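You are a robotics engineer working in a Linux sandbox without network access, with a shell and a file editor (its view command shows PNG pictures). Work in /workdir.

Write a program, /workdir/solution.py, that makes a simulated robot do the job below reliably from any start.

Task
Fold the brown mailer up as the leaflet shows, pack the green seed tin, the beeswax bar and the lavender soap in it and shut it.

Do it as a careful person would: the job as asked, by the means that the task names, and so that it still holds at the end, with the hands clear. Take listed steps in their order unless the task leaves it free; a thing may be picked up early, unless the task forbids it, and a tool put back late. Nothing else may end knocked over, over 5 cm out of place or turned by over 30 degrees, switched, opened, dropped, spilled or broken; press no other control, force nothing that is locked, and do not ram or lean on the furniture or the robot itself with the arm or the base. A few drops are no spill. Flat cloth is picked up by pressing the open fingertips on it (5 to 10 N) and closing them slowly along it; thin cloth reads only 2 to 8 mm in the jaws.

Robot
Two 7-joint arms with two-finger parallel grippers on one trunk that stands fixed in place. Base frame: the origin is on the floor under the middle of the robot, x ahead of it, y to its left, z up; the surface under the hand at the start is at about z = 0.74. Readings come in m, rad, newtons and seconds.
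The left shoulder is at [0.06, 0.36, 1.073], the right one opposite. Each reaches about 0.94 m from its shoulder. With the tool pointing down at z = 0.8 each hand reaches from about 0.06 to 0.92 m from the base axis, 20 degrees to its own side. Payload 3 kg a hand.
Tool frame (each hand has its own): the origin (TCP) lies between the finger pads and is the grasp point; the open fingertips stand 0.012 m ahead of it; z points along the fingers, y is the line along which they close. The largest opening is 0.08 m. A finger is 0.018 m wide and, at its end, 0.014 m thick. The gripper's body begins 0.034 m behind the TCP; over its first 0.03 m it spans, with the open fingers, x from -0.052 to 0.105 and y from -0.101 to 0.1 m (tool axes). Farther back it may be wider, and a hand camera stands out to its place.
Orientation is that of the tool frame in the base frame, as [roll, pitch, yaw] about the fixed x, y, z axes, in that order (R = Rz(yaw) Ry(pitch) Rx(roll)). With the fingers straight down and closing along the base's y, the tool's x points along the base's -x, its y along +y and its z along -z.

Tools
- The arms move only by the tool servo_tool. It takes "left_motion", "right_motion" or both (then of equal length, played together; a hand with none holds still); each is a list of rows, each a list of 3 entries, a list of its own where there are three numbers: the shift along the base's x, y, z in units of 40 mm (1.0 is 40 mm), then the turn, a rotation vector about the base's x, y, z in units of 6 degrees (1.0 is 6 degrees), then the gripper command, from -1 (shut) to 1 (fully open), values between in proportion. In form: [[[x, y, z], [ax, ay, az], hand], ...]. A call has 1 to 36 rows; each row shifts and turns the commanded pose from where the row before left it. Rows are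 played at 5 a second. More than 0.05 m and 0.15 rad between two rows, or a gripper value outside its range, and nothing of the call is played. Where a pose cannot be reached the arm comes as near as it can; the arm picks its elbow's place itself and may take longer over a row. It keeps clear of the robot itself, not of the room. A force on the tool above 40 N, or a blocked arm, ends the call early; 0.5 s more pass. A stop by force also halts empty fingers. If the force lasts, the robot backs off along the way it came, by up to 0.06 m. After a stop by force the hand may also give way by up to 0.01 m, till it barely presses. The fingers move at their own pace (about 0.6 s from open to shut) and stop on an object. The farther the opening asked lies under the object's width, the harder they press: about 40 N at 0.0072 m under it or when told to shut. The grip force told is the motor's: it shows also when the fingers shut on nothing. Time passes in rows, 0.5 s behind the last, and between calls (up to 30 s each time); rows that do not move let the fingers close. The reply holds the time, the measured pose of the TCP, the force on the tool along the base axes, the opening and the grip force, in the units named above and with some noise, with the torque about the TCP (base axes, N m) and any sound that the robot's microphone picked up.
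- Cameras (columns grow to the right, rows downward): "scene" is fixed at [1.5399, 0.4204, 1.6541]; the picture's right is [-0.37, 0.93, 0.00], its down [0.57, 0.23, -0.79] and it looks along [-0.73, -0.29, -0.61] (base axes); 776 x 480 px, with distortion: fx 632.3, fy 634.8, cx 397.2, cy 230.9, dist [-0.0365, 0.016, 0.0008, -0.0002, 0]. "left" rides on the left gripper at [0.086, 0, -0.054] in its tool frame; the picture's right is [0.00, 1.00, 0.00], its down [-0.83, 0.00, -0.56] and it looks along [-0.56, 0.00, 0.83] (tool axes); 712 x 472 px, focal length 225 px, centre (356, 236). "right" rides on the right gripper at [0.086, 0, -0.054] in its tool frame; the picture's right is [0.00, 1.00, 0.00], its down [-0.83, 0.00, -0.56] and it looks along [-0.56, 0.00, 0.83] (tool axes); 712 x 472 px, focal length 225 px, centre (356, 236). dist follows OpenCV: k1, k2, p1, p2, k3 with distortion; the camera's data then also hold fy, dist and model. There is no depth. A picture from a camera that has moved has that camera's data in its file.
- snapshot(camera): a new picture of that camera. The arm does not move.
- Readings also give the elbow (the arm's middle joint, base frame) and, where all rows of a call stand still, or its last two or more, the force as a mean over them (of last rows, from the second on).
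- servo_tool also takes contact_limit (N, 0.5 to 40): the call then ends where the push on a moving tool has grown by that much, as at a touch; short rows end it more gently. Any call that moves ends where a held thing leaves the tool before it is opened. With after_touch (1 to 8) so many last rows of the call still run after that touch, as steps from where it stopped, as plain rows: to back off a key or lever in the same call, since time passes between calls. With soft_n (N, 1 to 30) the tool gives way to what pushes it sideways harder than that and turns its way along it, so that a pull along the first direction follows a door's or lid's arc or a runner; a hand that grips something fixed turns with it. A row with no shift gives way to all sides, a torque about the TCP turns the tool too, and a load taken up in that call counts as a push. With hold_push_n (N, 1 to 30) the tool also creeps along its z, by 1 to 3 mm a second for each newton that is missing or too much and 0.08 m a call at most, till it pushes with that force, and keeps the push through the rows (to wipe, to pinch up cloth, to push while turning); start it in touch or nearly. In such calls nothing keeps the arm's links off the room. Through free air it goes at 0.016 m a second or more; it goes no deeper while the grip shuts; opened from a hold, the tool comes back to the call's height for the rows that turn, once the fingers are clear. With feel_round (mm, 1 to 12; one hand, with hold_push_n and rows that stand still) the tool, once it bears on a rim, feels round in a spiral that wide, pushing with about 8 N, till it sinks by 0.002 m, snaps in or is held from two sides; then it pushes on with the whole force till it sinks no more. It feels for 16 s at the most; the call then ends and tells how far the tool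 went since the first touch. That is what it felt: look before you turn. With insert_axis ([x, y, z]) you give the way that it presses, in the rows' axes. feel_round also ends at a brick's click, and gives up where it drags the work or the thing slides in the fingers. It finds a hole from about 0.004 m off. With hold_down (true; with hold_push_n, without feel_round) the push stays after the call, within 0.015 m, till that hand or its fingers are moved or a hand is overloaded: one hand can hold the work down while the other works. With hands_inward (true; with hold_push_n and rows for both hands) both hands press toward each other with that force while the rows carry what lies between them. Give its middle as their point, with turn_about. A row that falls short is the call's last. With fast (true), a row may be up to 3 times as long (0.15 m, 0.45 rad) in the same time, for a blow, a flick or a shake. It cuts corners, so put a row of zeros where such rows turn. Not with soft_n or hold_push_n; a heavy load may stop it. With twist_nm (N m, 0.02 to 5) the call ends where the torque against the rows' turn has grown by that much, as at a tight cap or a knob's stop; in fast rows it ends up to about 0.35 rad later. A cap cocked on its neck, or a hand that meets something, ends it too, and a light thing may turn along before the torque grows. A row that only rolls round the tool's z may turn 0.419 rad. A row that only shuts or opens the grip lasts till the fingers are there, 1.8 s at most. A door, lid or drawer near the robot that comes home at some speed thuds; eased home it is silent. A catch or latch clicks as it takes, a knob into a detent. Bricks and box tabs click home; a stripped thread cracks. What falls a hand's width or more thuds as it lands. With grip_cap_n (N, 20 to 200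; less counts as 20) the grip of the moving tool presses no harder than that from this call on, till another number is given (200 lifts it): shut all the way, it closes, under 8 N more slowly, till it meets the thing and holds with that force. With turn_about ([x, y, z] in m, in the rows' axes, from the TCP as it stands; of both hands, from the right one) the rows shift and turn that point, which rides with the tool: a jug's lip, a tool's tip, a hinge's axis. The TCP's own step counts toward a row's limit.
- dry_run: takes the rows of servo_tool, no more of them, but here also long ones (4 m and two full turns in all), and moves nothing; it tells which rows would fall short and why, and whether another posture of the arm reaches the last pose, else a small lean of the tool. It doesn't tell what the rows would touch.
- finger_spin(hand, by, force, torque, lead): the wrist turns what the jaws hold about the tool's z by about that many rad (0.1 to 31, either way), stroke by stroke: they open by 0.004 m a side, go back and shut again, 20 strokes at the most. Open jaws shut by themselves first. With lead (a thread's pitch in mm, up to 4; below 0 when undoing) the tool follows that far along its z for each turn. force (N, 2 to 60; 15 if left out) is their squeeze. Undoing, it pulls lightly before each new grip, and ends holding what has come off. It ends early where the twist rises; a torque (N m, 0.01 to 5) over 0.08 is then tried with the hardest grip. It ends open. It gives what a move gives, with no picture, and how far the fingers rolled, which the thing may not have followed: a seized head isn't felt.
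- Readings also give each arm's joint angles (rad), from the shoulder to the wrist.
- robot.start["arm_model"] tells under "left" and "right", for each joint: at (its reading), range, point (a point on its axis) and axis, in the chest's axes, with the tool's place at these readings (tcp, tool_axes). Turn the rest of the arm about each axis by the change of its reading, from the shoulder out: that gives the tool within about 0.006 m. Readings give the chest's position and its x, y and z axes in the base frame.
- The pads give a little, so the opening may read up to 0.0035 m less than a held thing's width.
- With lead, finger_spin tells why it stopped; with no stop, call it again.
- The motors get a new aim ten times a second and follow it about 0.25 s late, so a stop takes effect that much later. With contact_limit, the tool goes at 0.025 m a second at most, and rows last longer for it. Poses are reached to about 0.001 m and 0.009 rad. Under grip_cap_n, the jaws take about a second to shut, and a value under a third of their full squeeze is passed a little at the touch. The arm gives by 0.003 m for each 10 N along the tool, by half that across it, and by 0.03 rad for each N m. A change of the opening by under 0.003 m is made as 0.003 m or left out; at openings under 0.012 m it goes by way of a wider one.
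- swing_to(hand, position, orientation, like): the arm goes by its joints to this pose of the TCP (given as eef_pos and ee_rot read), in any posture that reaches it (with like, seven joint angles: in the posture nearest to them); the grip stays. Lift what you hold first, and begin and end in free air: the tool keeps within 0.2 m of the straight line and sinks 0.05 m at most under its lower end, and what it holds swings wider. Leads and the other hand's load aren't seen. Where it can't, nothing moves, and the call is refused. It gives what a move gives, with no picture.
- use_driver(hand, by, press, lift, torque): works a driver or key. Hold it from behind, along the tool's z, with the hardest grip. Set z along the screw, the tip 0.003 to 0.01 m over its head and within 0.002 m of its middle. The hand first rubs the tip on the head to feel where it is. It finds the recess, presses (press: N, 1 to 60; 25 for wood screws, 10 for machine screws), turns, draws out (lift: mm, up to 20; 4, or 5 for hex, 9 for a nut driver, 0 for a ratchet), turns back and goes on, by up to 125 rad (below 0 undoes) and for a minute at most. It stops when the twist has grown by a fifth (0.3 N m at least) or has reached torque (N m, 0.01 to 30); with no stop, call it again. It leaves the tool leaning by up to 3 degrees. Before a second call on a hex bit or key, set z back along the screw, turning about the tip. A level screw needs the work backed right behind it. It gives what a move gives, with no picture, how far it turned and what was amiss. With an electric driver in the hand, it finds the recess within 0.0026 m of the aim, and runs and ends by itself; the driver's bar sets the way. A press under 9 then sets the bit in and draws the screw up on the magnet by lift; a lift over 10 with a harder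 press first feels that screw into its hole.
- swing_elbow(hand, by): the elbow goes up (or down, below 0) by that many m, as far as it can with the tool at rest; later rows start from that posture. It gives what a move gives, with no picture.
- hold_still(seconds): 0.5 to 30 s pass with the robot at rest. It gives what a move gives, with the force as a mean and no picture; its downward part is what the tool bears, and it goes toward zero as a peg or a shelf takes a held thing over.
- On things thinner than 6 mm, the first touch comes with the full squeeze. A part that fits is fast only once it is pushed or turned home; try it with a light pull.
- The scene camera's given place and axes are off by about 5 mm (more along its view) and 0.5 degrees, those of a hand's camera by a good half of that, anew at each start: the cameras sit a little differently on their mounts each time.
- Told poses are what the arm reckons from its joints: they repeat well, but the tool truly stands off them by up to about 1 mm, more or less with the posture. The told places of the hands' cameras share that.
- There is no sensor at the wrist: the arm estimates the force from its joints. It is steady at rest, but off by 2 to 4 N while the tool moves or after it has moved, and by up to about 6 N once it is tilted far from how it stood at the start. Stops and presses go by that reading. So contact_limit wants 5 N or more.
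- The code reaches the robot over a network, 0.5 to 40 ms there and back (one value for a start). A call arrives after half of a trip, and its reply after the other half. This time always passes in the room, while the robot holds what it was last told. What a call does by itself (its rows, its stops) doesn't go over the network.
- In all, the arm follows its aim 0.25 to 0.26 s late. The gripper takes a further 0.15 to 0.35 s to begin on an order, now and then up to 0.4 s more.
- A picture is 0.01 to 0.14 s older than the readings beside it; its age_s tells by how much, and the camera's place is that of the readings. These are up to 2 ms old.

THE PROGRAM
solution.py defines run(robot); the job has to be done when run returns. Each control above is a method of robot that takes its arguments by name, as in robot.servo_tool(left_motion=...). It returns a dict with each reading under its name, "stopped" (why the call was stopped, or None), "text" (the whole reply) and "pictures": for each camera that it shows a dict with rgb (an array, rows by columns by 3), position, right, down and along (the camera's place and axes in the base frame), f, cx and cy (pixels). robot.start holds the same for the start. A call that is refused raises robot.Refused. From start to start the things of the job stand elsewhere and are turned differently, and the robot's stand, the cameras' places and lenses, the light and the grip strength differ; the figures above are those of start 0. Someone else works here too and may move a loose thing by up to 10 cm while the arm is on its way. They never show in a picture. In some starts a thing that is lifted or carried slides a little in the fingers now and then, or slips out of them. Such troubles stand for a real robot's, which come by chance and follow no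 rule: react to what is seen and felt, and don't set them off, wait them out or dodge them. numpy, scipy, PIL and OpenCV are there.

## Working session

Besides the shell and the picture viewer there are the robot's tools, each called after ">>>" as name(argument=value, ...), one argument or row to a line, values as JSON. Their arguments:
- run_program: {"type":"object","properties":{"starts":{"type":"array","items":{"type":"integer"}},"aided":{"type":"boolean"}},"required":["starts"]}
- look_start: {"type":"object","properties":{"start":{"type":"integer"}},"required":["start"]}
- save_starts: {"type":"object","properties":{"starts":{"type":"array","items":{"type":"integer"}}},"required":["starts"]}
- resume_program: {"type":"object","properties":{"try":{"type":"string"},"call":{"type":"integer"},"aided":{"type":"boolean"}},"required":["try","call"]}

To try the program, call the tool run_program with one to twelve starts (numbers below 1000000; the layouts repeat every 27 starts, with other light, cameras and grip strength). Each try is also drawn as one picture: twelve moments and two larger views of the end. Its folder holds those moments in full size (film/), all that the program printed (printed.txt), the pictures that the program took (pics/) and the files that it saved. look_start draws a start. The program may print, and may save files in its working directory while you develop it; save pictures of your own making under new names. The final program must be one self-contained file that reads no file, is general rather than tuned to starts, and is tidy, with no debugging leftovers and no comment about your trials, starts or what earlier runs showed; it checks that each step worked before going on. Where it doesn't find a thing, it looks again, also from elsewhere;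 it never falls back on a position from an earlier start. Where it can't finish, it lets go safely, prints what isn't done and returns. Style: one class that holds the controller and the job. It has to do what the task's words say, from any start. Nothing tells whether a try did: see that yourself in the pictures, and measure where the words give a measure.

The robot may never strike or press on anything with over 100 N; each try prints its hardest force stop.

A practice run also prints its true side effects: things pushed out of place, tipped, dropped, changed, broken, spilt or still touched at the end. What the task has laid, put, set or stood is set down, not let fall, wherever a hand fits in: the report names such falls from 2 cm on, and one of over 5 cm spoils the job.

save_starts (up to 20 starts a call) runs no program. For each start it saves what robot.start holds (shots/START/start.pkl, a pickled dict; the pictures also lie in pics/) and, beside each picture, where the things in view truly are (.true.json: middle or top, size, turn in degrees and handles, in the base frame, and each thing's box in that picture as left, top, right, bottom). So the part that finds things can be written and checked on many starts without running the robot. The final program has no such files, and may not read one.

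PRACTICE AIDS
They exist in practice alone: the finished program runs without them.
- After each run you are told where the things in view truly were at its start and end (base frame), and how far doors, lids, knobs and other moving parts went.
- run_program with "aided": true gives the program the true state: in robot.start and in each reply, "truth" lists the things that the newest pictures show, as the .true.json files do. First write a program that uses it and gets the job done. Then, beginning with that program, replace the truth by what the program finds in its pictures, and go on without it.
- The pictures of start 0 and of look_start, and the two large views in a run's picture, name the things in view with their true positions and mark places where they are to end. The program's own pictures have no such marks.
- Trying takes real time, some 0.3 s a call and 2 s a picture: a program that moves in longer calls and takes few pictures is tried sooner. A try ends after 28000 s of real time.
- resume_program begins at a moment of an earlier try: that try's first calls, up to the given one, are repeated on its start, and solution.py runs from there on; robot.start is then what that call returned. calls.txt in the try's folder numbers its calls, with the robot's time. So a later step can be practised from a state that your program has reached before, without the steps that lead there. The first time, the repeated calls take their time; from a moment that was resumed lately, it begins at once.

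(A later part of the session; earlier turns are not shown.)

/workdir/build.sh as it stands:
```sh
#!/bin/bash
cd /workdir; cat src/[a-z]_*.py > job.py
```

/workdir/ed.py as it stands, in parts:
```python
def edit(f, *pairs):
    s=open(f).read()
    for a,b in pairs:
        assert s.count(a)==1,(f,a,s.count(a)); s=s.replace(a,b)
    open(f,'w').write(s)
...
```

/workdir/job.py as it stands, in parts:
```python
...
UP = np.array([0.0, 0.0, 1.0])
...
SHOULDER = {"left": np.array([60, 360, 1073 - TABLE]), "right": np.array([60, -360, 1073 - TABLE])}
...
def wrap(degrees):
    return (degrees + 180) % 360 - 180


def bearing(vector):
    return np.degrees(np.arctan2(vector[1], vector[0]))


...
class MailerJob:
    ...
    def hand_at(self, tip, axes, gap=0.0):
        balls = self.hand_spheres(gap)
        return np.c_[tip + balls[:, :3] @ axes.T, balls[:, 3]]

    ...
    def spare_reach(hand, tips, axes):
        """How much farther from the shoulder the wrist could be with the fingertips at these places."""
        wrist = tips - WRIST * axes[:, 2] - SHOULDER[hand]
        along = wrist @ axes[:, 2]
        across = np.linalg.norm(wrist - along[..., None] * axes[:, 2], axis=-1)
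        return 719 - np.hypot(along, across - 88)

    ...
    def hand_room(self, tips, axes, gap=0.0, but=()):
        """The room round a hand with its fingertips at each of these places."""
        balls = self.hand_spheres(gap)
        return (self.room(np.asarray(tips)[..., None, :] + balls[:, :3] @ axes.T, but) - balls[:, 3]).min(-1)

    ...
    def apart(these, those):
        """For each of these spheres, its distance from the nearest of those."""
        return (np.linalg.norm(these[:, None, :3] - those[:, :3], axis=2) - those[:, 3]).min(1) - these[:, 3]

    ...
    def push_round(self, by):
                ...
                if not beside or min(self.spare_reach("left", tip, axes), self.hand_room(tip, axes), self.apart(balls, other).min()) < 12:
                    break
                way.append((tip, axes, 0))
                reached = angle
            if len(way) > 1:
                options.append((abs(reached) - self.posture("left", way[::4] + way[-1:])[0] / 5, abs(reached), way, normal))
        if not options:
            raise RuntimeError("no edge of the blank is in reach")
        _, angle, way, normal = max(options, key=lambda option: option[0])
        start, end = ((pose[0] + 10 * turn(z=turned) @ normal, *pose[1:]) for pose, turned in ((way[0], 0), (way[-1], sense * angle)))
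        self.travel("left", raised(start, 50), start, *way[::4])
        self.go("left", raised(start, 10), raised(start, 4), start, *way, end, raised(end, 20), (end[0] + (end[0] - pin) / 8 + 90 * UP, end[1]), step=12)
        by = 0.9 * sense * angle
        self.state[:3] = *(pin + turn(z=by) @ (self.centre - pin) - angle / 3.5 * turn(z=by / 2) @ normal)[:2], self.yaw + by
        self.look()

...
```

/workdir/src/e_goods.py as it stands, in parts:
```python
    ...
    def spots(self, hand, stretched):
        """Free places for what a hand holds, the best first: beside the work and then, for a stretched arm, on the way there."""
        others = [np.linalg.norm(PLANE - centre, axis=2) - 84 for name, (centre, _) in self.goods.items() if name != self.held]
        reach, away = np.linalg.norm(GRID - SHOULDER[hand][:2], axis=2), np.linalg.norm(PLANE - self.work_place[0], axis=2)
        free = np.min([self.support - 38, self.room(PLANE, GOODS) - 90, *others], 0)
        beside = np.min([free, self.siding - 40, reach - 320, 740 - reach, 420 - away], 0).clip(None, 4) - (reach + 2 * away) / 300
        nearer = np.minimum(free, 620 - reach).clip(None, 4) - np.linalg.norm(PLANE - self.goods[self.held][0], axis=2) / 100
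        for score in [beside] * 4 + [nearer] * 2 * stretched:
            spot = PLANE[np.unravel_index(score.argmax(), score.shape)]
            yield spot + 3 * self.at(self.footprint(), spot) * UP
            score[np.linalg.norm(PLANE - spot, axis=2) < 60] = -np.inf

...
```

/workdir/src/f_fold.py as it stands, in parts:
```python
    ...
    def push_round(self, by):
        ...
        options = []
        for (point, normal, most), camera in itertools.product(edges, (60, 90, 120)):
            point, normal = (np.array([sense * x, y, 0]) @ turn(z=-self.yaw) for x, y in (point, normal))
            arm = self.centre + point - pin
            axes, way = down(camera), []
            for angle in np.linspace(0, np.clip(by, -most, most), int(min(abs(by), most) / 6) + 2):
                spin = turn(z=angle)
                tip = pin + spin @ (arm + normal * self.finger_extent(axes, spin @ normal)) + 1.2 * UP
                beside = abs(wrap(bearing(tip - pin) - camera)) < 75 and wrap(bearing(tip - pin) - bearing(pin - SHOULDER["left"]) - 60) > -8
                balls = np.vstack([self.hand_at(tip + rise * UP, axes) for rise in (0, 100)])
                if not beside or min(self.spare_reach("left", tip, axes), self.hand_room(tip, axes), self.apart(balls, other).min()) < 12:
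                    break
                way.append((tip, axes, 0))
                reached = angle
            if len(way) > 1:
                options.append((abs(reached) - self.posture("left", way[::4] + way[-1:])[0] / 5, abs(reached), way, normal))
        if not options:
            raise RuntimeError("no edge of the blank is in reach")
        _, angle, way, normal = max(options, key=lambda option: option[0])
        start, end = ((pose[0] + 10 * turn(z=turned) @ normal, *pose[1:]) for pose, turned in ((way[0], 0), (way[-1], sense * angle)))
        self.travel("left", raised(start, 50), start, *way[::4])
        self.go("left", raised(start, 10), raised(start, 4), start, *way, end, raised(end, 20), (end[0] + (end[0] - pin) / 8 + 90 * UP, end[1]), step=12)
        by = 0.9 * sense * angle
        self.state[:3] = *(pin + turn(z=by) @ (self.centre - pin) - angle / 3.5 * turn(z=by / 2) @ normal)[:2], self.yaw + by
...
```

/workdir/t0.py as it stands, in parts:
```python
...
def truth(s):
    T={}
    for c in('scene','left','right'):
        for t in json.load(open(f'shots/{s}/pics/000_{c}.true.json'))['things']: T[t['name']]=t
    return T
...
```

```bash
cd /workdir && tail -c +28800 src/f_fold.py; cat src/g_main.py; cat dev_tail.py
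```

```text
, 0)
        lid, tuck = self.angle("lid"), self.angle("tuck")
        sweep = [self.on_tuck(*values) for values in ((lid, tuck, 34, 0), (lid + 8, tuck + 9, 34, 0), (4, 70, 34, 0), (20, 76, 34, 0),
                                                      (35, 78, 34, 0), (45, 78, 34, 10), (50, 78, 32, 15))]
        self.come("right", raised(self.on_tuck(lid, tuck, 30, 0, 15), 40), *sweep[::2], self.on_tuck(52, 118, 30, 30), on_top(60),
                  partner=[stop(130, 120), stop(11)])
        self.work("right", self.on_tuck(lid, tuck, 30, 0, 15))
        self.work("right", *sweep, step=8)
        self.expect({"lid": 52, "tuck": 62})
        self.come("left", stop(130, 120), stop(11))
        self.look("lid", "tuck")
        self.work("left", stop(90, 78), step=20)
        self.work("left", stop(44, 78), stop(44), stop(34), step=5)
        lag = 0.0
        for values, z in (((52, 95, 30, 25), 34), ((52, 110, 30, 30), 34), ((52, 118, 30, 30), 34), ((52, 118, 30, 30), 34),
                          ((57, 117, 28, 30), 29.5), ((62, 115, 26, 30), 25), ((66, 113, 25, 30), 21.5), ((69, 111, 24, 30), 19)):
            self.move([self.world(stop(z))], [self.world(self.on_tuck(*values, deeper=lag))], step=4)
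            give = {hand: self.local(self.pose(hand)[0]) - self.local(self.aim[hand][0]) for hand in HANDS}
            lag = give["left"][1] - give["right"][1]
        toward = turn(z=self.yaw)[:, 1]
        self.shift("right", -18 * toward, step=4)
        self.shift("right", -22 * toward + 40 * UP, step=10)
        self.work("left", stop(11), step=3)
        self.work("right", on_top(110))
        self.work("right", on_top(85), step=8)
        self.work("right", on_top(60), step=2.5)
        self.work("left", stop(11, 72), stop(100, 85), step=20)
        self.wait(5)
        self.work("right", on_top(75), step=3)
        self.work("right", on_top(120))
        self.expect({"lid": 91, "tuck": 92})
        self.park(*HANDS)
        self.look("lid")

    # ------------------------------------------------------------------ the job

    def steps(self):
        """The job in the leaflet's order: what each step is, how it is done and how to tell that it is."""
        def laid_out():
            return abs(wrap(self.yaw - self.work_place[1])) < 9 and np.linalg.norm(self.centre - self.work_place[0]) < 25

        def within(low, high, *creases):
            return lambda: all(low < self.angle(crease) < high for crease in creases)

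        yield "finding the things", self.survey, lambda: self.siding is not None
        yield "making room", self.clear_table, lambda: not self.in_the_way()
        yield "laying the blank out", self.lay_out, laid_out
        yield "raising the front wall", self.fold_front, within(68, 100, "front")
        yield "creasing the back wall", self.crease_back, within(28, 100, "back")
        yield "standing both walls up", self.fold_walls, within(79, 100, "front", "back")
        for side in (1, -1):
            yield "folding the ears in", partial(self.fold_ears, side), within(84, 125, ("front ear", side), ("back ear", side))
        for side in (-1, 1):
            yield "locking a side wall", partial(self.roll_side, side), lambda side=side: ("outer", side) in self.locked
        for side in (1, -1):
            yield "folding a wing", partial(self.fold_wing, side), within(90, 115, ("wing", side))
        yield "folding the tuck flap", self.fold_tuck, within(35, 90, "tuck")
        for name in PLACES:
            yield "packing the " + name, partial(self.pack, name), lambda name=name: name not in self.goods
        yield "shutting the lid", self.shut, within(86, 100, "lid")

    def survey(self):
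        """Find the blank, the leaflet and the goods, and calibrate the cameras on the blank."""
        self.move(*[[raised(self.aim[hand], max(0, 330 - self.aim[hand][0][2]))] for hand in HANDS], step=40)
        views = self.snap("scene", *HANDS)
        for apart in (0, 260, 380):
            if apart:
                views += self.look_from(480, 0, apart, 135)
            if self.find_blank(views):
                break
        else:
            raise RuntimeError("the blank is not to be seen")
        x, y, _ = self.world((PIVOT, np.eye(3)))[0]
        views += self.look_from(max(x - 190, 380), y, 190, 135) + self.look_from(min(x + 50, 660), y, 190, 45)
        self.calibrate(views)
        covered = self.map_table(views)
        self.goods = {name: self.seek_good(name, views) for name in GOODS}
        self.map_clutter(covered)
        self.plan_work()

    def recover(self):
        """After a mishap, put down what is held, get both hands clear and look afresh."""
        if self.reply["stopped"]:
            self.aim = {hand: self.pose(hand) for hand in HANDS}
        self.pressing = None
        for hand in sorted(HANDS, key=lambda hand: -self.pose(hand)[0][2]):
            if self.held and self.opening(hand) > 25 and self.gap[hand] == 0:
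                self.set_down(hand)
            elif self.aim[hand][0][2] < 200:
                self.let_go(hand, max(self.gap[hand], self.opening(hand) + 16 * (self.opening(hand) > 1)), 80)
                self.shift(hand, 30 * UP, step=15)
        if self.siding is None:
            return
        with contextlib.suppress(RuntimeError):
            self.look(*CREASES)
        self.park(*HANDS)
        self.look(*CREASES)
        if self.held:
            self.goods[self.held], self.held = self.seek_good(self.held, self.snap("scene", *HANDS)), None

    def attempt(self, name, work, done):
        """Do a step until it is seen to be done."""
        for _ in range(4):
            try:
                work()
            except (RuntimeError, self.robot.Refused) as trouble:
                print(f"{name}: {trouble}")
                for _ in range(3):
                    try:
                        self.recover()
                        break
                    except (RuntimeError, self.robot.Refused) as trouble:
                        print(f"getting clear: {trouble}")
            if done():
                return True
        return False

    def run(self):
        steps = list(self.steps())
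        for index, step in enumerate(steps):
            if not self.attempt(*step):
                print("Not done: " + ", ".join(name for name, *_ in steps[index:]))
                return
        print("The mailer is folded, packed and shut.")


def run(robot):
    MailerJob(robot).run()


# ======================================================================= development harness
import builtins, pickle, time, os, traceback, glob
np.set_printoptions(precision=1, suppress=True, linewidth=220)
NAMES = {"front": "front wall", "back": "back wall", "lid": "lid", "tuck": "tuck flap"}
for _s, _w in ((1, "right"), (-1, "left")):
    for _k, _n in (("front ear", "front ear"), ("back ear", "back ear"), ("outer", "outer wall"), ("top", "wall top"), ("inner", "inner wall"), ("wing", "lid wing")):
        NAMES[_k, _s] = f"{_w} {_n}"
SHORT = {k: "".join(w[0] for w in n.split()) if n != "lid" else n for k, n in NAMES.items()}
def log(*a):
    with open("log.txt", "a") as f: builtins.print(*a, file=f)
def where():
    f = sys._getframe(); o = []
    while f:
        if f.f_code.co_name in vars(MailerJob) and f.f_code.co_name not in ("move", "go", "work", "come", "attempt", "run", "shift", "snap", "track"): o.append(f"{f.f_code.co_name}:{f.f_lineno}")
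        f = f.f_back
    return "<".join(o[:3])
class Proxy:
    def __init__(s, robot):
        s.r = robot; s.start = robot.start; s.Refused = robot.Refused; s.n = 0; s.T = {}; s.job = None; s.take(robot.start); s.pics = []
    def take(s, o):
        for t in o.get("truth") or []: s.T[t["name"]] = t
    def __getattr__(s, name):
        def call(**kw):
            try: o = getattr(s.r, name)(**kw)
            except s.Refused as e:
                s.n += 1; log(s.n, "REFUSED", name, str(e)[:200], where()); raise
            s.n += 1; s.take(o); j = s.job
            if name == "snapshot": s.pics.append((kw["camera"], o["pictures"][kw["camera"]])); return o
            old, j.reply = j.reply, o
            hands = [h for h in HANDS if h + "_motion" in kw or kw.get("hand") == h or name == "servo_tool" and j.pressing == h and o["stopped"]] or HANDS
            txt = " | ".join(f"{h[0]} {j.local(j.pose(h)[0])} e{j.local(j.pose(h)[0]) - j.local(j.aim[h][0]) if name != 'swing_to' else ''} F{np.array(o[h + '_wrist_force']) @ turn(z=j.yaw)} g{j.opening(h):.1f}" for h in hands)
            j.reply = old
            extra = [l for l in o["text"].split("\n") if "heard" in l]
            log(f"  {s.n} {o['clock']:.0f}s {where()} {txt} {s.brief()}", *extra, "STOP " + o["stopped"][:110] if o["stopped"] else "")
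            return o
        return call
    last = {}
    def brief(s, full=False):
        if "brown mailer" not in s.T: return ""
        m = s.T["brown mailer"]; now = {SHORT[k]: s.T["brown mailer " + n]["now"] for k, n in NAMES.items() if "brown mailer " + n in s.T}
        now.update(x=m["centre"][0] * 1000, y=m["centre"][1] * 1000, yaw=m["yaw"], tilt=m["tilt"])
        ch = {k: v for k, v in now.items() if abs(v - s.last.get(k, 0)) > 1.4 or full and abs(v) > 1.4}; s.last = {**s.last, **ch}
        return " ".join(f"{k}={v:.0f}" for k, v in ch.items())
class Dev(MailerJob):
    def true_state(s):
        T = s.robot.T; st = s.state.copy()
        if "brown mailer" in T:
            m = T["brown mailer"]; st[:3] = *np.array(m["centre"][:2]) * 1000, s.yaw + wrap(m["yaw"] - s.yaw)
            piv = [(T["brown mailer " + NAMES[k]]["pivot"], PANELS[k][1]) for k in ("front", "back", ("outer", 1), ("outer", -1)) if "brown mailer " + NAMES[k] in T]
            if len(piv) == 4 and m["tilt"] < 2:
                W, L = (np.array([p[i][:2] for p in piv], float) for i in (0, 1)); W *= 1000
                st[:2] = (W.mean(0) * 4 + st[:2]) / 5; W -= W.mean(0)
                st[2] += 0.6 * wrap(np.degrees(np.arctan2((L[:, 0] * W[:, 1] - L[:, 1] * W[:, 0]).sum(), (L * W).sum())) - st[2])
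        for i, k in enumerate(CREASES):
            if "brown mailer " + NAMES[k] in T: st[3 + i] = T["brown mailer " + NAMES[k]]["now"]
        return st
    def dump(s, kind, **more):
        r = s.robot; pics, r.pics = r.pics, []
        keep = {k: v for k, v in s.reply.items() if k.startswith(("left", "right"))}
        for _, p in pics: p["jpg"] = cv2.imencode(".jpg", p["rgb"][..., ::-1], [1, 98, cv2.IMWRITE_JPEG_SAMPLING_FACTOR, cv2.IMWRITE_JPEG_SAMPLING_FACTOR_444])[1]
        pickle.dump(dict(kind=kind, where=where(), pics=[(c, {k: v for k, v in p.items() if k != "rgb"}) for c, p in pics], reply=keep, state=s.state.copy(),
                         true=s.true_state(), T=dict(r.T), goods=dict(s.goods), locked=set(s.locked), certainty=s.certainty, held=s.held, mounts=dict(s.mounts), wood=dict(s.wood), **more), open(f"d{r.n + s.base:04}_{kind}.pkl", "wb"))
    def true_good(s, name):
        t = s.robot.T[name]; return np.array([t["centre"][0] * 1000, t["centre"][1] * 1000, t['foot_top_z'][0] * 1000 - TABLE]), t["yaw"]
    def view(s, camera, picture):
        v = super().view(camera, picture)
        if s.siding is None: s.surveyed.append((camera, picture, {k: v for k, v in s.reply.items() if k.startswith(("left", "right"))}))
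        return v
    def calibrate(s, views):
        pickle.dump(dict(views=s.surveyed, state=s.state.copy(), true=s.true_state(), T=dict(s.robot.T)), open("survey.pkl", "wb")); s.robot.pics = []
        super().calibrate(views); log("  CALIB", *s.mounts.values(), "err", (s.state - s.true_state())[:3], "scores", np.array([s.agreement([v], 0.8)[0] for v in views]))
    def good_err(s, name, seen):
        return f"ERR {seen[0] - s.true_good(name)[0]} {wrap(2 * (seen[1] - s.true_good(name)[1])) / 2:.0f} t{s.robot.T[name]['tilt']}" if name in s.robot.T else ""
    def seek_good(s, name, views):
        seen = super().seek_good(name, views); log(f"  {s.robot.n} SEEK {name} {seen[0]} {seen[1]:.0f} {s.good_err(name, seen)}")
        if s.siding is not None: s.dump("seek", name=name)
        return seen
    def plan_work(s):
        super().plan_work(); l = s.robot.T.get("mailer leaflet"); log("  PLAN", s.work_place, "from", s.state[:3], "leaflet", s.leaflet, *(("err", (s.leaflet[0] - np.array(l["centre"]) * 1000) @ turn(z=s.leaflet[1]) + (0, 96.5, 0)) if l and s.leaflet else ()))
    def track(s, views, creases):
        s.dump("look", creases=creases); was = s.state.copy(); true = s.true_state(); t = time.time()
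        try: super().track(views, creases)
        finally:
            if "track" in TRUTH: s.state = true
            log(f"  {s.robot.n} LOOK {where()} {time.time() - t:.0f}s", [round(f[0]) for f in s.fits], f"moved {(s.state - was)[:3]}", " ".join(f"{SHORT[k]}={s.angle(k):.0f}" for k in creases if abs(s.angle(k)) > 3),
                *(("ERR", (s.state - true)[:3], " ".join(f"{SHORT[k]}={e:.0f}" for k, e in zip(CREASES, (s.state - true)[3:]) if abs(e) > 3.5)) if s.robot.T else ()))
    def look_at_good(s, name, hand):
        was = dict(s.goods)
        try: d = super().look_at_good(name, hand)
        finally: s.dump("good", name=name, hand=hand, was=was)
        log(f"  {s.robot.n} GOOD {name} {s.goods[name][0]} {s.goods[name][1]:.0f} moved {d:.1f} {s.good_err(name, s.goods[name])}"); return d
    def attempt(s, name, work, done):
        s.index += 1
        if s.index < s.first: return True
        if s.index > LAST: return False
        keep = {k: v for k, v in vars(s).items() if k not in ("robot", "reply", "surveyed", "first", "base")}
        pickle.dump((keep, s.robot.T, s.robot.n + s.base), open(f"step{s.index:02}.pkl", "wb"))
        t = time.time(); log(f"== step {s.index} {name} at call {s.robot.n + s.base}")
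        tries = [0]
        def logged():
            tries[0] += 1
            if tries[0] > TRIES: raise SystemExit
            try: work()
            except Exception as e: log("TROUBLE", repr(e)[:200], "<".join(f"{f.name}:{f.lineno}" for f in traceback.extract_tb(e.__traceback__)[:0:-1])); raise
            finally: log(f"-- {name}: {s.robot.brief(True)} est {s.state}")
        try: ok = super().attempt(name, logged, done)
        except SystemExit: ok = False
        log(f"== {'ok' if ok else 'FAILED'} {name} tries {tries[0]} real {time.time() - t:.0f}s"); return ok
import sys
def run(robot):
    p = Proxy(robot); j = Dev(p); p.job = j; j.surveyed = []; j.index = -1; j.first = 0; j.base = 0
    if RESUME:
        keep, T, j.base = pickle.load(open(glob.glob(f"/workdir/runs/{RESUME[0]:03}_*/step{RESUME[1]:02}.pkl")[0], "rb")); vars(j).update(keep); p.T = {**T, **p.T}
        j.first, j.index = RESUME[1], -1; j.pressing = None; j.look()
    try: j.run()
    except Exception: log(traceback.format_exc()); raise
```

```bash
cd /workdir && cat mock.py mall.sh dbg.py dbg2.py sm.sh lg.sh ed.py
```

```text
import pickle,sys,time,inspect,os,json,warnings
os.environ['OMP_NUM_THREADS']=os.environ['OPENBLAS_NUM_THREADS']='1'
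from job import *
from t0 import truth
np.set_printoptions(precision=0,suppress=True,linewidth=200); cv2.setNumThreads(1)
class Refused(Exception): pass
class Fake:
    Refused=Refused
    def __init__(s,S):
        s.start=S; s.q={h:np.array(S[h+'_joint angles']) for h in HANDS}; s.gap={h:80. for h in HANDS}; s.hold={h:0 for h in HANDS}
        s.cmd={}; s.calls=0; s.t=0; s.w={}
    def bind(s,j):
        assert len(j.spheres("left",s.q["left"]))-len(j.hand_spheres())==ARM
        s.j=j
        for h in HANDS: s.sync(h)
        j.reply=s.out(); j.aim={h:j.pose(h) for h in HANDS}
    def sync(s,h):
        F=s.j.chain(h,s.q[h])[7]; s.cmd[h]=(F[:3,3]-TIP*F[:3,2],F[:3,:3])
    trace=None
    def out(s,hs=()):
        if s.trace and s.step.startswith(s.trace):
            w='<'.join(f"{f[0].f_code.co_name}:{f[0].f_lineno}" for f in s.stack() if f[0].f_code.co_name not in('move','go','work','come','attempt','run','shift','grip') and f[0].f_code.co_filename.endswith('job.py'))
            for h in hs:
                F=s.j.chain(h,s.q[h])[7]; print('   ',h[0],F[:3,3],f"cam {bearing(F[:3,0]):.0f} lean {np.degrees(np.arccos(min(1,-F[2,2]))):.0f}",s.q[h]*100,w)
        o={'stopped':None,'text':'','clock':s.t}
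        for h in HANDS:
            F=s.j.chain(h,s.q[h])[7]
            o[h+'_eef_pos']=(F[:3,3]-TIP*F[:3,2]+TABLE*UP)/1000; o[h+'_ee_rot']=Rotation.from_matrix(F[:3,:3]).as_euler('xyz')
            o[h+'_joint angles']=s.q[h].copy(); o[h+'_finger_gap']=max(s.gap[h],s.hold[h])/1000; o[h+'_wrist_force']=[0,0,0]
        return o
    def note(s,k,v,tag=''):
        if v<s.w.get(k,(1e9,))[0]:
            s.w[k]=(v,tag+'<'.join(f"{f.function}:{f.lineno}" for f in [inspect.getframeinfo(x[0],0) for x in s.stack()] if f.function not in('move','go','work','come','attempt','run','shift','grip') and f.filename.endswith('job.py')) if v<s.lim[k] else '')
    lim={'arms':4,'room':3,'miss':-2,'link':15,'joint':4,'card':0}
    def stack(s):
        f=sys._getframe(); o=[]
        while f: o.append((f,)); f=f.f_back
        return o
    def check(s,hs,swing=False):
        j=s.j; B={h:j.spheres(h,s.q[h],max(s.gap[h],s.hold[h])) for h in HANDS}
        n=len(j.hand_spheres()); D=np.linalg.norm(B['left'][:,None,:3]-B['right'][:,:3],axis=2)-B['left'][:,3:]-B['right'][:,3]
        nm=['upper']*4+['elbow']*3+['fore']*3+['bar']*4+['bulge']+['w6']*2+['body']*14+['finger']*6+['cam']*2+['box']*3+['wrist']*4
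        a,b=np.unravel_index(D.argmin(),D.shape); s.note('arms',D.min(),f'L{nm[a]}-R{nm[b]} ')
        for h in hs:
            b=B[h]
            if j.clutter is not None: s.note('room',(j.room(b[:,:3],GOODS if 'pick' in [f[0].f_code.co_name for f in s.stack()] or s.step in('making room',) else ())-b[:,3]).min())
            card=j.card_points(); card=np.c_[card,np.zeros(len(card))]
            cols=np.array([(*SHOULDER[side][:2], z, 70) for side in HANDS for z in (20, 100, 180)])
            for tag,v,o in(('table',b[:-n,2]-b[:-n,3],0),('card',j.apart(b[2:-n],card),2),('col',j.apart(b[2:],cols),2)): s.note('link',v.min(),f'{h[0]}{nm[o+v.argmin()]}-{tag} ')
            if swing: s.note('card',j.apart(b,card).min())
            v=100*np.abs(s.q[h]-j.limits).min(0); s.note('joint',v.min(),f'{h[0]}{v.argmin()+1} ')
    def servo_tool(s,left_motion=None,right_motion=None,**kw):
        M={h:m for h,m in zip(HANDS,(left_motion,right_motion)) if m}; n=len(next(iter(M.values()))); acc=0
        assert n<=36 and all(len(m)==n for m in M.values())
        s.calls+=1; s.t+=n*.2+.5
        for i in range(n):
            for h in M:
                d,a,g=M[h][i]; d=np.array(d)*40; a=np.array(a)*6
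                assert np.linalg.norm(d)<=50 and np.linalg.norm(a)<=8.59 and -1<=g<=1,(d,a,g)
                p,R=s.cmd[h]; s.cmd[h]=(p+d,turn(*a)@R); acc+=np.linalg.norm(d)+3*np.linalg.norm(a); g=(g+1)*40
                if g==0 and s.gap[h]>0:
                    fs={f[0].f_code.co_name:f[0] for f in s.stack()}
                    s.hold[h]=fs['pick'].f_locals['width'] if 'pick' in fs else 3 if 'take_hold' in fs else 0
                if g>s.hold[h]: s.hold[h]=0
                s.gap[h]=g
            if acc>25 or i==n-1:
                acc=0
                for h in M:
                    p,R=s.cmd[h]
                    if 'hold_push_n' in kw: p=p+R[:,2]*(p[2]+TIP*R[2,2]-3)/-R[2,2]; s.cmd[h]=(p,R)
                    s.q[h],miss=s.j.solve(h,(p+TIP*R[:,2],R),s.q[h]); s.note('miss',-miss)
                s.check(M)
        return s.out(M)
    def swing_to(s,hand,position,orientation,like):
        R=Rotation.from_euler('xyz',orientation).as_matrix(); p=np.array(position)*1000-TABLE*UP
        q,miss=s.j.solve(hand,(p+TIP*R[:,2],R),np.array(like)); q0=s.q[hand]; s.calls+=1; s.t+=4
        if miss>3: raise Refused('reach')
        for t in np.linspace(0.1,1,10): s.q[hand]=q0+(q-q0)*t; s.check([hand],True)
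        s.sync(hand); return s.out([hand])
    def hold_still(s,seconds): s.calls+=1; s.t+=seconds; return s.out()
class Mock(MailerJob):
    def survey(s):
        T=truth(s.n); f=f'shots/{s.n}/maps.pkl'; m=T['brown mailer']; s.state[:3]=*np.array(m['centre'][:2])*1000,m['yaw']
        for n in GOODS: s.goods[n]=(np.array([*T[n]['centre'][:2],0])*1000,T[n]['yaw'])
        if not os.path.exists(f):
            V=[s.view(c,p) for c,p in s.robot.start['pictures'].items()]; cov=s.map_table(V); s.map_clutter(cov)
            pickle.dump((s.leaflet,s.support,s.clutter),open(f,'wb'))
        s.leaflet,s.support,s.clutter=pickle.load(open(f,'rb'))
        if 'mailer leaflet' in T:
            l=T['mailer leaflet']; s.leaflet=(np.array([*l['centre'][:2],0])*1000-turn(z=l['yaw'])@[0,96.5,0],l['yaw'])
        if s.n not in(4,12):
            s.support=s.distance_to((GRID[...,0]<215)|(GRID[...,1]>s.leaflet[0][1]+420)); s.clutter=s.distance_to(GRID[...,0]>1010)
        x,y,_=s.world((PIVOT,np.eye(3)))[0]
        s.move(*[[raised(s.aim[h],max(0,330-s.aim[h][0][2]))] for h in HANDS],step=40)
        for ahead,camera in((max(x-190,380),135),(min(x+50,660),45)):
            s.move(*[[(np.array([ahead,y+190*SIDE[h],330]),down(camera*SIDE[h]))] for h in HANDS],step=40)
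        s.plan_work()
    def look(s,*c): s.looks+=1
    def look_at_good(s,*a): s.looks+=.33; return 0
    def check_packed(s,*a): pass
    def attempt(s,name,work,done):
        r=s.robot; r.w={}; r.step=name; t=time.time(); c=r.calls; err=''
        try: work()
        except (RuntimeError,Refused) as e:
            import traceback; err=f' FAIL {e} '+'<'.join(f"{f.name}:{f.lineno}" for f in traceback.extract_tb(e.__traceback__)[:0:-1] if f.name not in('move','go','work','come'))
        bad=' '.join(f"{k}={v[0]:.0f}[{v[1]}]" for k,v in r.w.items() if v[0]<r.lim[k])
        if bad or err or s.verbose or not done(): print(f"{s.n:2} {name[:22]:22} {s.state[:3]} c{r.calls-c} {time.time()-t:.0f}s {bad}{err}{'' if done() else ' NOTDONE'}",flush=True)
        return not err
if __name__=='__main__':
    v='-v' in sys.argv; Fake.trace=tuple(a[2:] for a in sys.argv if a.startswith('-t')); Fake.step=''
    for n in [int(a) for a in sys.argv[1:] if a.isdigit()] or range(27):
        r=Fake(pickle.load(open(f'shots/{n}/start.pkl','rb'))); j=Mock(r); j.n=n; j.looks=0; j.verbose=v; r.bind(j); t=time.time()
        import io,contextlib,builtins,job
        job.print=lambda *a:None
        j.run(); print(f"{n:2} == calls {r.calls} looks {j.looks:.0f} robot {r.t:.0f}s cpu {time.time()-t:.0f}s",flush=True)
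#!/bin/bash
cd /workdir; ./build.sh
python3 mock.py $(seq 0 13) > /tmp/m1.txt 2>&1 & python3 mock.py $(seq 14 26) > /tmp/m2.txt 2>&1; wait; cat /tmp/m1.txt /tmp/m2.txt | grep -v ' == ' | cut -c1-${1:-210}
from mock import *
import job; job.print=lambda *a:None
class M(Mock):
    def steps(s): return list(super().steps())[:2]
for n in map(int,sys.argv[1:]):
    Fake.trace=(); Fake.step=''
    r=Fake(pickle.load(open(f'shots/{n}/start.pkl','rb'))); j=M(r); j.n=n; j.looks=0; j.verbose=0; r.bind(j); j.run(); j.park(*HANDS); o=[]
    place,y0=j.work_place; goal=place+turn(z=y0)@PIVOT
    for yaw in eval(os.getenv("Y","range(-175,180,14)")):
        j.state[:3]=*(goal-turn(z=yaw)@PIVOT)[:2],yaw; r.w={}; r.step="x"; r.trace=("x",)*bool(os.getenv("Y")); k=[0]; pr=j.push_round
        def cnt(by,f=Mock.push_round): k[0]+=1; f(j,by)
        j.push_round=cnt
        try: j.lay_out(); o.append(f"{yaw}:{k[0]}"+''.join(f"!{a}{v[0]:.0f}" for a,v in r.w.items() if v[0]<r.lim[a]))
        except RuntimeError as e: o.append(f"{yaw}:FAIL{str(e)[:10]}@{j.yaw:.0f}"); j.pressing and j.lift_off(50); j.park(*HANDS)
    print(n,goal,*o,flush=True)
from mock import *
import job; job.print=lambda *a:None
nm=['upper']*4+['elbow']*3+['fore']*3+['bar']*4+['bulge']+['w6']*2+['body']*14+['finger']*6+['cam']*2+['box']*3+['wrist']*4
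class M(Mock):
    def steps(s): return list(super().steps())[:2]
    def travel(s,hand,*way,**k):
        try: super().travel(hand,*way,**k)
        except RuntimeError:
            ar=s.surroundings(hand); c,q=s.posture(hand,way); print(hand,way[0][0],bearing(way[0][1][:,0]),c,q*100,s.joints(hand)*100)
            for t in np.linspace(0,1,8):
                b=s.spheres(hand,s.joints(hand)+t*(q-s.joints(hand))); cl=s.clearances(b,ar); i=cl.argmin()+2; k=(np.linalg.norm(ar[:,:3]-b[i,:3],axis=1)-ar[:,3]).argmin(); print(round(cl.min()),nm[i],nm[k] if k<len(nm) else k, b[33])
            raise
n=25; Fake.trace=(); Fake.step=''
r=Fake(pickle.load(open(f'shots/{n}/start.pkl','rb'))); j=M(r); j.n=n; j.looks=0; j.verbose=0; r.bind(j); j.run(); j.park(*HANDS)
place,y0=j.work_place; goal=place+turn(z=y0)@PIVOT; yaw=49; j.state[:3]=*(goal-turn(z=yaw)@PIVOT)[:2],yaw; j.lay_out()
#!/bin/bash
date; ./lg.sh 220 $1 | grep "^/\|^==\|^--\|TROUBLE\|STOP\|REFUSED\|heard\|PACKED" | grep -v "set_down.*as was asked" | sed 's/ est .*//; s/(the readings.*//; s/; the command.*//'
#!/bin/bash
d=$(ls -d /workdir/runs/* | sort -V | tail -1); [ -n "$2" ] && d=$(ls -d /workdir/runs/$2*); echo $d; sed 's/  */ /g; s/\[ /[/g; s/\. / /g; s/\.\]/]/g' $d/log.txt | cut -c1-${1:-200}
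def edit(f, *pairs):
    s=open(f).read()
    for a,b in pairs:
        assert s.count(a)==1,(f,a,s.count(a)); s=s.replace(a,b)
    open(f,'w').write(s)
def between(f, a, b, new):
    s=open(f).read(); i=s.index(a); k=s.index(b,i) if b else len(s); open(f,'w').write(s[:i]+new+s[k:])
```

```bash
cd /workdir && python3 - <<'E'
from ed import *
edit('src/e_goods.py',("for score in [beside] * 4 + [nearer] * 2 * stretched:","for score in [beside] * 4 + [nearer] * (2 if stretched else 0):"))
E
./build.sh; python3 mock.py -v -tmaking 24 2>&1 | cut -c1-200 | head -80
```

```text
24 finding the things     [573. -50.  29.] c3 0s 
    r [ 513. -350.  315.] cam -111 lean 18 [  -9.  -26.   -1.  237.   35.  108. -149.] travel:495<park:523<pick:966<clear_table:1007
    l [816. 109.  78.] cam 28 lean 15 [  41.  101.   -9.  118.  -17.   79. -217.] travel:495<pick:967<clear_table:1007
    l [816. 109.  32.] cam 28 lean 15 [  41.  110.   -9.  113.  -17.   74. -216.] pick:970<clear_table:1007
    l [816. 109.   8.] cam 28 lean 15 [  41.  116.   -9.  110.  -17.   73. -215.] pick:971<clear_table:1007
    l [816. 109.   8.] cam 28 lean 15 [  41.  116.   -9.  110.  -17.   73. -215.] pick:973<clear_table:1007
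    l [816. 109.  20.] cam 28 lean 15 [  41.  113.   -9.  112.  -17.   73. -215.] pick:974<clear_table:1007
    l [816. 109.  43.] cam 28 lean 15 [  41.  108.   -9.  115.  -17.   75. -216.] clear_table:1015
    l [816. 109.  44.] cam 28 lean 15 [  22.  109.   21.  113.  -53.   81. -201.] travel:495<clear_table:1016
    l [273.  -1.  17.] cam 28 lean 15 [ 84.  37.  17. 253. -99.  39. -71.] clear_table:1017
    l [273.  -1.   5.] cam 28 lean 15 [  85.   41.   15.  251. -103.   37.  -67.] set_down:994<clear_table:1018
    l [273.  -1.   5.] cam 28 lean 15 [  85.   41.   15.  251. -103.   37.  -67.] set_down:995<clear_table:1018
    l [273.  -1.  65.] cam 28 lean 15 [ 78.  21.  26. 260. -79.  45. -88.] set_down:996<clear_table:1018
    l [513. 350. 315.] cam 111 lean 18 [  -9.  -26.   -1.  237.   35.  108. -149.] travel:495<park:523<pick:966<clear_table:1007
    r [869. -19.  79.] cam 28 lean 42 [  34.  118.   10.  112.    6.   12. -335.] travel:495<pick:967<clear_table:1007
    r [869. -20.  33.] cam 28 lean 42 [  34.  131.   10.  101.    6.   10. -335.] pick:970<clear_table:1007
    r [869. -19.   9.] cam 28 lean 42 [  34.  138.   10.   92.    6.   11. -336.] pick:971<clear_table:1007
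    r [869. -19.   9.] cam 28 lean 42 [  34.  138.   10.   92.    6.   11. -336.] pick:973<clear_table:1007
    r [869. -20.  21.] cam 28 lean 42 [  34.  134.   10.   97.    6.   10. -336.] pick:974<clear_table:1007
    r [595. -50.  22.] cam -2 lean 42 [ 123.   90.  -47.  214.   80.  -35. -293.] clear_table:1017
    r [595. -50.   7.] cam -2 lean 42 [ 120.   94.  -44.  211.   79.  -37. -291.] set_down:994<clear_table:1018
    r [595. -50.   7.] cam -2 lean 42 [ 120.   94.  -44.  211.   79.  -37. -291.] set_down:995<clear_table:1018
    r [595. -50.  67.] cam -2 lean 42 [ 132.   81.  -57.  219.   84.  -28. -297.] set_down:996<clear_table:1018
    r [595. -50. 150.] cam -2 lean 42 [ 161.   72.  -89.  226.   89.   -9. -302.] travel:493<pick:967<clear_table:1007
    r [592. -50.  79.] cam -80 lean 0 [  53.   55.   -0.  196.    0.   63. -122.] travel:495<pick:967<clear_table:1007
    r [592. -50.  79.] cam -80 lean 0 [  53.   55.   -0.  196.    0.   63. -122.] travel:504<pick:967<clear_table:1007
    r [592. -50.  33.] cam -80 lean 0 [  53.   64.   -0.  194.    0.   55. -122.] pick:970<clear_table:1007
    r [592. -50.   9.] cam -80 lean 0 [  53.   70.   -0.  193.    0.   52. -122.] pick:971<clear_table:1007
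    r [592. -50.   9.] cam -80 lean 0 [  53.   70.   -0.  193.    0.   52. -122.] pick:973<clear_table:1007
    r [592. -50.  21.] cam -80 lean 0 [  53.   67.   -0.  194.    0.   53. -122.] pick:974<clear_table:1007
    r [ 328. -146.   16.] cam -80 lean 0 [  67.   26.    0.  285.   -2.    3. -106.] clear_table:1017
    r [ 328. -146.    4.] cam -80 lean 0 [  67.   31.   -0.  284.   -2.   -1. -106.] set_down:994<clear_table:1018
    r [ 328. -146.    4.] cam -80 lean 0 [  67.   31.   -0.  284.   -2.   -1. -106.] set_down:995<clear_table:1018
    r [ 328. -146.   64.] cam -80 lean 0 [  65.    5.    2.  289.   -1.   20. -107.] set_down:996<clear_table:1018
24 making room            [573. -50.  29.] c33 10s 
24 laying the blank out   [553.   1.   0.] c14 1s 
24 raising the front wall [553.   1.   0.] c17 0s 
24 creasing the back wall [553.   1.   0.] c20 0s 
24 standing both walls up [553.   1.   0.] c21 1s 
24 folding the ears in    [ 601.   73. -110.] c31 1s 
24 folding the ears in    [613.  61. -90.] c33 1s 
24 locking a side wall    [613.  61. -90.] c49 1s 
24 locking a side wall    [ 613.   73. -110.] c51 1s 
24 folding a wing         [613.  73. -90.] c31 1s 
24 folding a wing         [613.  73. -90.] c20 1s 
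24 folding the tuck flap  [613.  73. -90.] c22 1s 
24 packing the lavender s [613.  73. -90.] c18 0s 
24 packing the green seed [613.  73. -90.] c17 0s 
24 packing the beeswax ba [613.  73. -90.] c17 1s 
24 shutting the lid       [560.  61.   0.] c37 1s 
24 == calls 434 looks 57 robot 1008s cpu 23s
```

```bash
cd /workdir && sleep 1; ./build.sh; python3 dbg2.py 2>&1 | tail -30 | cut -c1-200
```

```text
left [350. 300.  51.] 119.99999999999999 46.156232084189284 [-163.   90.  137.  288. -156.   88.   13.] [ -27.  -19.    0.  229.   33.  115. -165.]
173 finger wrist [510. 440. 350.  13.]
163 box wrist [470. 463. 244.  13.]
119 finger 184 [418. 473. 160.  13.]
59 finger 186 [369. 463.  98.  13.]
19 finger 188 [332. 433.  57.  13.]
1 finger 191 [315. 388.  40.  13.]
11 finger 193 [319. 338.  49.  13.]
32 wrist bulge [340. 295.  87.  13.]
Traceback (most recent call last):
  File "/workdir/dbg2.py", line 15, in <module>
    place,y0=j.work_place; goal=place+turn(z=y0)@PIVOT; yaw=49; j.state[:3]=*(goal-turn(z=yaw)@PIVOT)[:2],yaw; j.lay_out()
                                                                                                               ~~~~~~~~~^^
  File "/workdir/job.py", line 1258, in lay_out
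    self.push_round(1.1 * by)
    ~~~~~~~~~~~~~~~^^^^^^^^^^
  File "/workdir/job.py", line 1295, in push_round
    self.travel("left", raised(start, 50), start, *way[::4])
    ~~~~~~~~~~~^^^^^^^^^^^^^^^^^^^^^^^^^^^^^^^^^^^^^^^^^^^^^
  File "/workdir/dbg2.py", line 7, in travel
    try: super().travel(hand,*way,**k)
         ~~~~~~~~~~~~~~^^^^^^^^^^^^^^^
  File "/workdir/job.py", line 508, in travel
    raise RuntimeError(f"no free way for the {hand} hand")
RuntimeError: no free way for the left hand
```

```bash
cd /workdir && python3 - <<'E'
from ed import *
edit('src/f_fold.py',("way[::4] + way[-1:])[0] / 5,","way[::4] + way[-1:])[0] ** 2 / 60,"))
E
./build.sh; (timeout 500 python3 dbg.py 6 25 > /tmp/a.txt 2>&1 & timeout 500 python3 dbg.py 4 24 > /tmp/b.txt 2>&1; wait); cat /tmp/a.txt /tmp/b.txt
```

```text
6 [560.  70.   3.] -175:4 -161:4 -147:3 -133:3 -119:3 -105:3 -91:2 -77:2 -63:2 -49:2 -35:1 -21:1 -7:1 7:1 21:1 35:1 49:2 63:2 77:2 91:2 105:3 119:3 133:3 147:3 161:4 175:4
25 [560. 257.   3.] -175:5 -161:4 -147:4 -133:5 -119:3!joint4 -105:3!joint3 -91:3!miss-5 -77:2!joint3 -63:2!joint2 -49:2!joint0 -35:2 -21:1 -7:1 7:1 21:1 35:1!arms4 49:FAILno free wa@49 63:2 77:2 91:2 105:2 119:3 133:3 147:3 161:5 175:4
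4 [644. 167.   3.] -175:5 -161:4 -147:5 -133:3 -119:3 -105:4 -91:3 -77:3 -63:2 -49:3 -35:2 -21:1 -7:1 7:1 21:1 35:1 49:2 63:2 77:3 91:3 105:3 119:4 133:3 147:4 161:5 175:5
24 [548.  35.   3.] -175:4 -161:4 -147:3 -133:3 -119:3 -105:3 -91:2 -77:2 -63:2 -49:2 -35:1 -21:1 -7:1 7:1 21:1 35:1 49:2 63:2 77:2 91:2 105:3 119:3 133:3 147:4 161:4 175:4
```

```bash
cd /workdir && sed 's/^        _, angle, way, normal = max(options, key=lambda option: option\[0\])/        [__import__("builtins").print(round(o[0]),round(o[1]),o[2][0][0],o[2][-1][0],bearing(o[2][0][1][:,0])) for o in options]\n&/' job.py > /tmp/job.py && cp mock.py dbg2.py t0.py /tmp/ && (cd /workdir && PYTHONPATH=/tmp python3 /tmp/dbg2.py 2>&1 | head -20); python3 - <<'E'
import json,glob
from t0 import truth
print([ (n,round(truth(n)['brown mailer']['yaw'])) for n in range(27)])
E
```

```text
Traceback (most recent call last):
  File "/tmp/dbg2.py", line 1, in <module>
    from mock import *
  File "/tmp/mock.py", line 3, in <module>
    from job import *
  File "/tmp/job.py", line 13, in <module>
    import cv2
ModuleNotFoundError: No module named 'cv2'
[(0, 174), (1, 135), (2, 174), (3, -46), (4, -95), (5, 104), (6, -178), (7, -148), (8, -135), (9, 118), (10, 180), (11, 179), (12, -72), (13, -146), (14, 172), (15, 64), (16, 162), (17, 6), (18, 178), (19, -171), (20, -123), (21, 88), (22, 165), (23, 150), (24, 29), (25, 22), (26, 176)]
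```

```bash
cd /workdir && PYTHONPATH=/tmp:$PYTHONPATH python3 /tmp/dbg2.py 2>&1 | head -20; rm /tmp/job.py /tmp/mock.py /tmp/dbg2.py /tmp/t0.py
```

```text
9 12 [666. 414.   1.] [695. 390.   1.] 59.99999999999999
8 12 [664. 416.   1.] [695. 390.   1.] 90.0
3 6 [666. 414.   1.] [682. 401.   1.] 119.99999999999999
37 45 [356. 308.   1.] [451. 437.   1.] 119.99999999999999
14 14 [513. 460.   1.] [564. 465.   1.] 59.99999999999999
14 14 [514. 459.   1.] [565. 463.   1.] 90.0
14 14 [516. 455.   1.] [565. 462.   1.] 119.99999999999999
left [350. 300.  51.] 119.99999999999999 46.156232084189284 [-163.   90.  137.  288. -156.   88.   13.] [ -27.  -19.    0.  229.   33.  115. -165.]
173 finger wrist [510. 440. 350.  13.]
163 box wrist [470. 463. 244.  13.]
119 finger 184 [418. 473. 160.  13.]
59 finger 186 [369. 463.  98.  13.]
19 finger 188 [332. 433.  57.  13.]
1 finger 191 [315. 388.  40.  13.]
11 finger 193 [319. 338.  49.  13.]
32 wrist bulge [340. 295.  87.  13.]
Traceback (most recent call last):
  File "/tmp/dbg2.py", line 15, in <module>
    place,y0=j.work_place; goal=place+turn(z=y0)@PIVOT; yaw=49; j.state[:3]=*(goal-turn(z=yaw)@PIVOT)[:2],yaw; j.lay_out()
                                                                                                               ~~~~~~~~~^^
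```

```bash
cd /workdir && python3 - <<'E'
from ed import *
edit('src/f_fold.py',("way[::4] + way[-1:])[0] ** 2 / 60,","way[::4] + way[-1:])[0] / 3,"),
("""                beside = abs(wrap(bearing(tip - pin) - camera)) < 75 and wrap(bearing(tip - pin) - bearing(pin - SHOULDER["left"]) - 60) > -8
                balls = np.vstack([self.hand_at(tip + rise * UP, axes) for rise in (0, 100)])
                if not beside or min(self.spare_reach("left", tip, axes), self.hand_room(tip, axes), self.apart(balls, other).min()) < 12:
                    break
""","""                beside = abs(wrap(bearing(tip - pin) - camera)) < 75 and wrap(bearing(tip - pin) - bearing(pin - SHOULDER["left"]) - 60) > -8
                balls = np.vstack([self.hand_at(tip + rise * UP, axes) for rise in (0, 100)])
                room = min(self.hand_room(tip, axes), self.apart(balls, other).min(), np.hypot(*(tip - SHOULDER["left"])[:2]) - 315)
                if not beside or min(self.spare_reach("left", tip, axes), room) < 12:
                    break
"""))
E
./build.sh; (timeout 500 python3 dbg.py 10 25 > /tmp/a.txt 2>&1 & timeout 500 python3 dbg.py 15 7 > /tmp/b.txt 2>&1; wait); cat /tmp/a.txt /tmp/b.txt
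```

```text
Traceback (most recent call last):
  File "/workdir/dbg.py", line 7, in <module>
    r=Fake(pickle.load(open(f'shots/{n}/start.pkl','rb'))); j=M(r); j.n=n; j.looks=0; j.verbose=0; r.bind(j); j.run(); j.park(*HANDS); o=[]
                                                                                                                       ~~~~~~^^^^^^^^
  File "/workdir/job.py", line 523, in park
    self.travel(hand, (tip, axes))
    ~~~~~~~~~~~^^^^^^^^^^^^^^^^^^^
  File "/workdir/job.py", line 508, in travel
    raise RuntimeError(f"no free way for the {hand} hand")
RuntimeError: no free way for the right hand
15 [560. 162.   3.] -175:4 -161:4 -147:4 -133:3 -119:3 -105:3 -91:2 -77:2 -63:2 -49:2 -35:2 -21:1 -7:1 7:1 21:1 35:FAILno free wa@35 49:FAILno free wa@49 63:2 77:2 91:2 105:2 119:3 133:3 147:3!arms-0 161:4 175:4
7 [560. 214.   3.] -175:5 -161:4 -147:4 -133:3 -119:3 -105:3 -91:3 -77:2 -63:2 -49:2 -35:2 -21:1 -7:1 7:1 21:1 35:2 49:3 63:2 77:2 91:3 105:3 119:4 133:4 147:4 161:5 175:6
```

```bash
cd /workdir && ./mall.sh
```

```text
 2 folding a wing         [613.  75. -90.] c22 1s joint=4[l6 travel:493<park:523<fold_wing:1560]
 5 packing the beeswax ba [613.  68. -90.] c15 0s joint=0[r7 travel:495<pick:967<put_in:1065<pack:1055]
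11 laying the blank out   [571. 137.   0.] c25 2s arms=0[Lbox-Rbulge travel:495<push_round:1296<lay_out:1258]
21 folding a wing         [613.  -0. -90.] c31 1s joint=0[r5 fold_wing:1553]
25 shutting the lid       [524. 137.  -0.] c38 2s room=-2[shut:1608]
26 laying the blank out   [556.  91.   0.] c27 2s joint=0[l7 travel:493<park:523<lay_out:1249]
```

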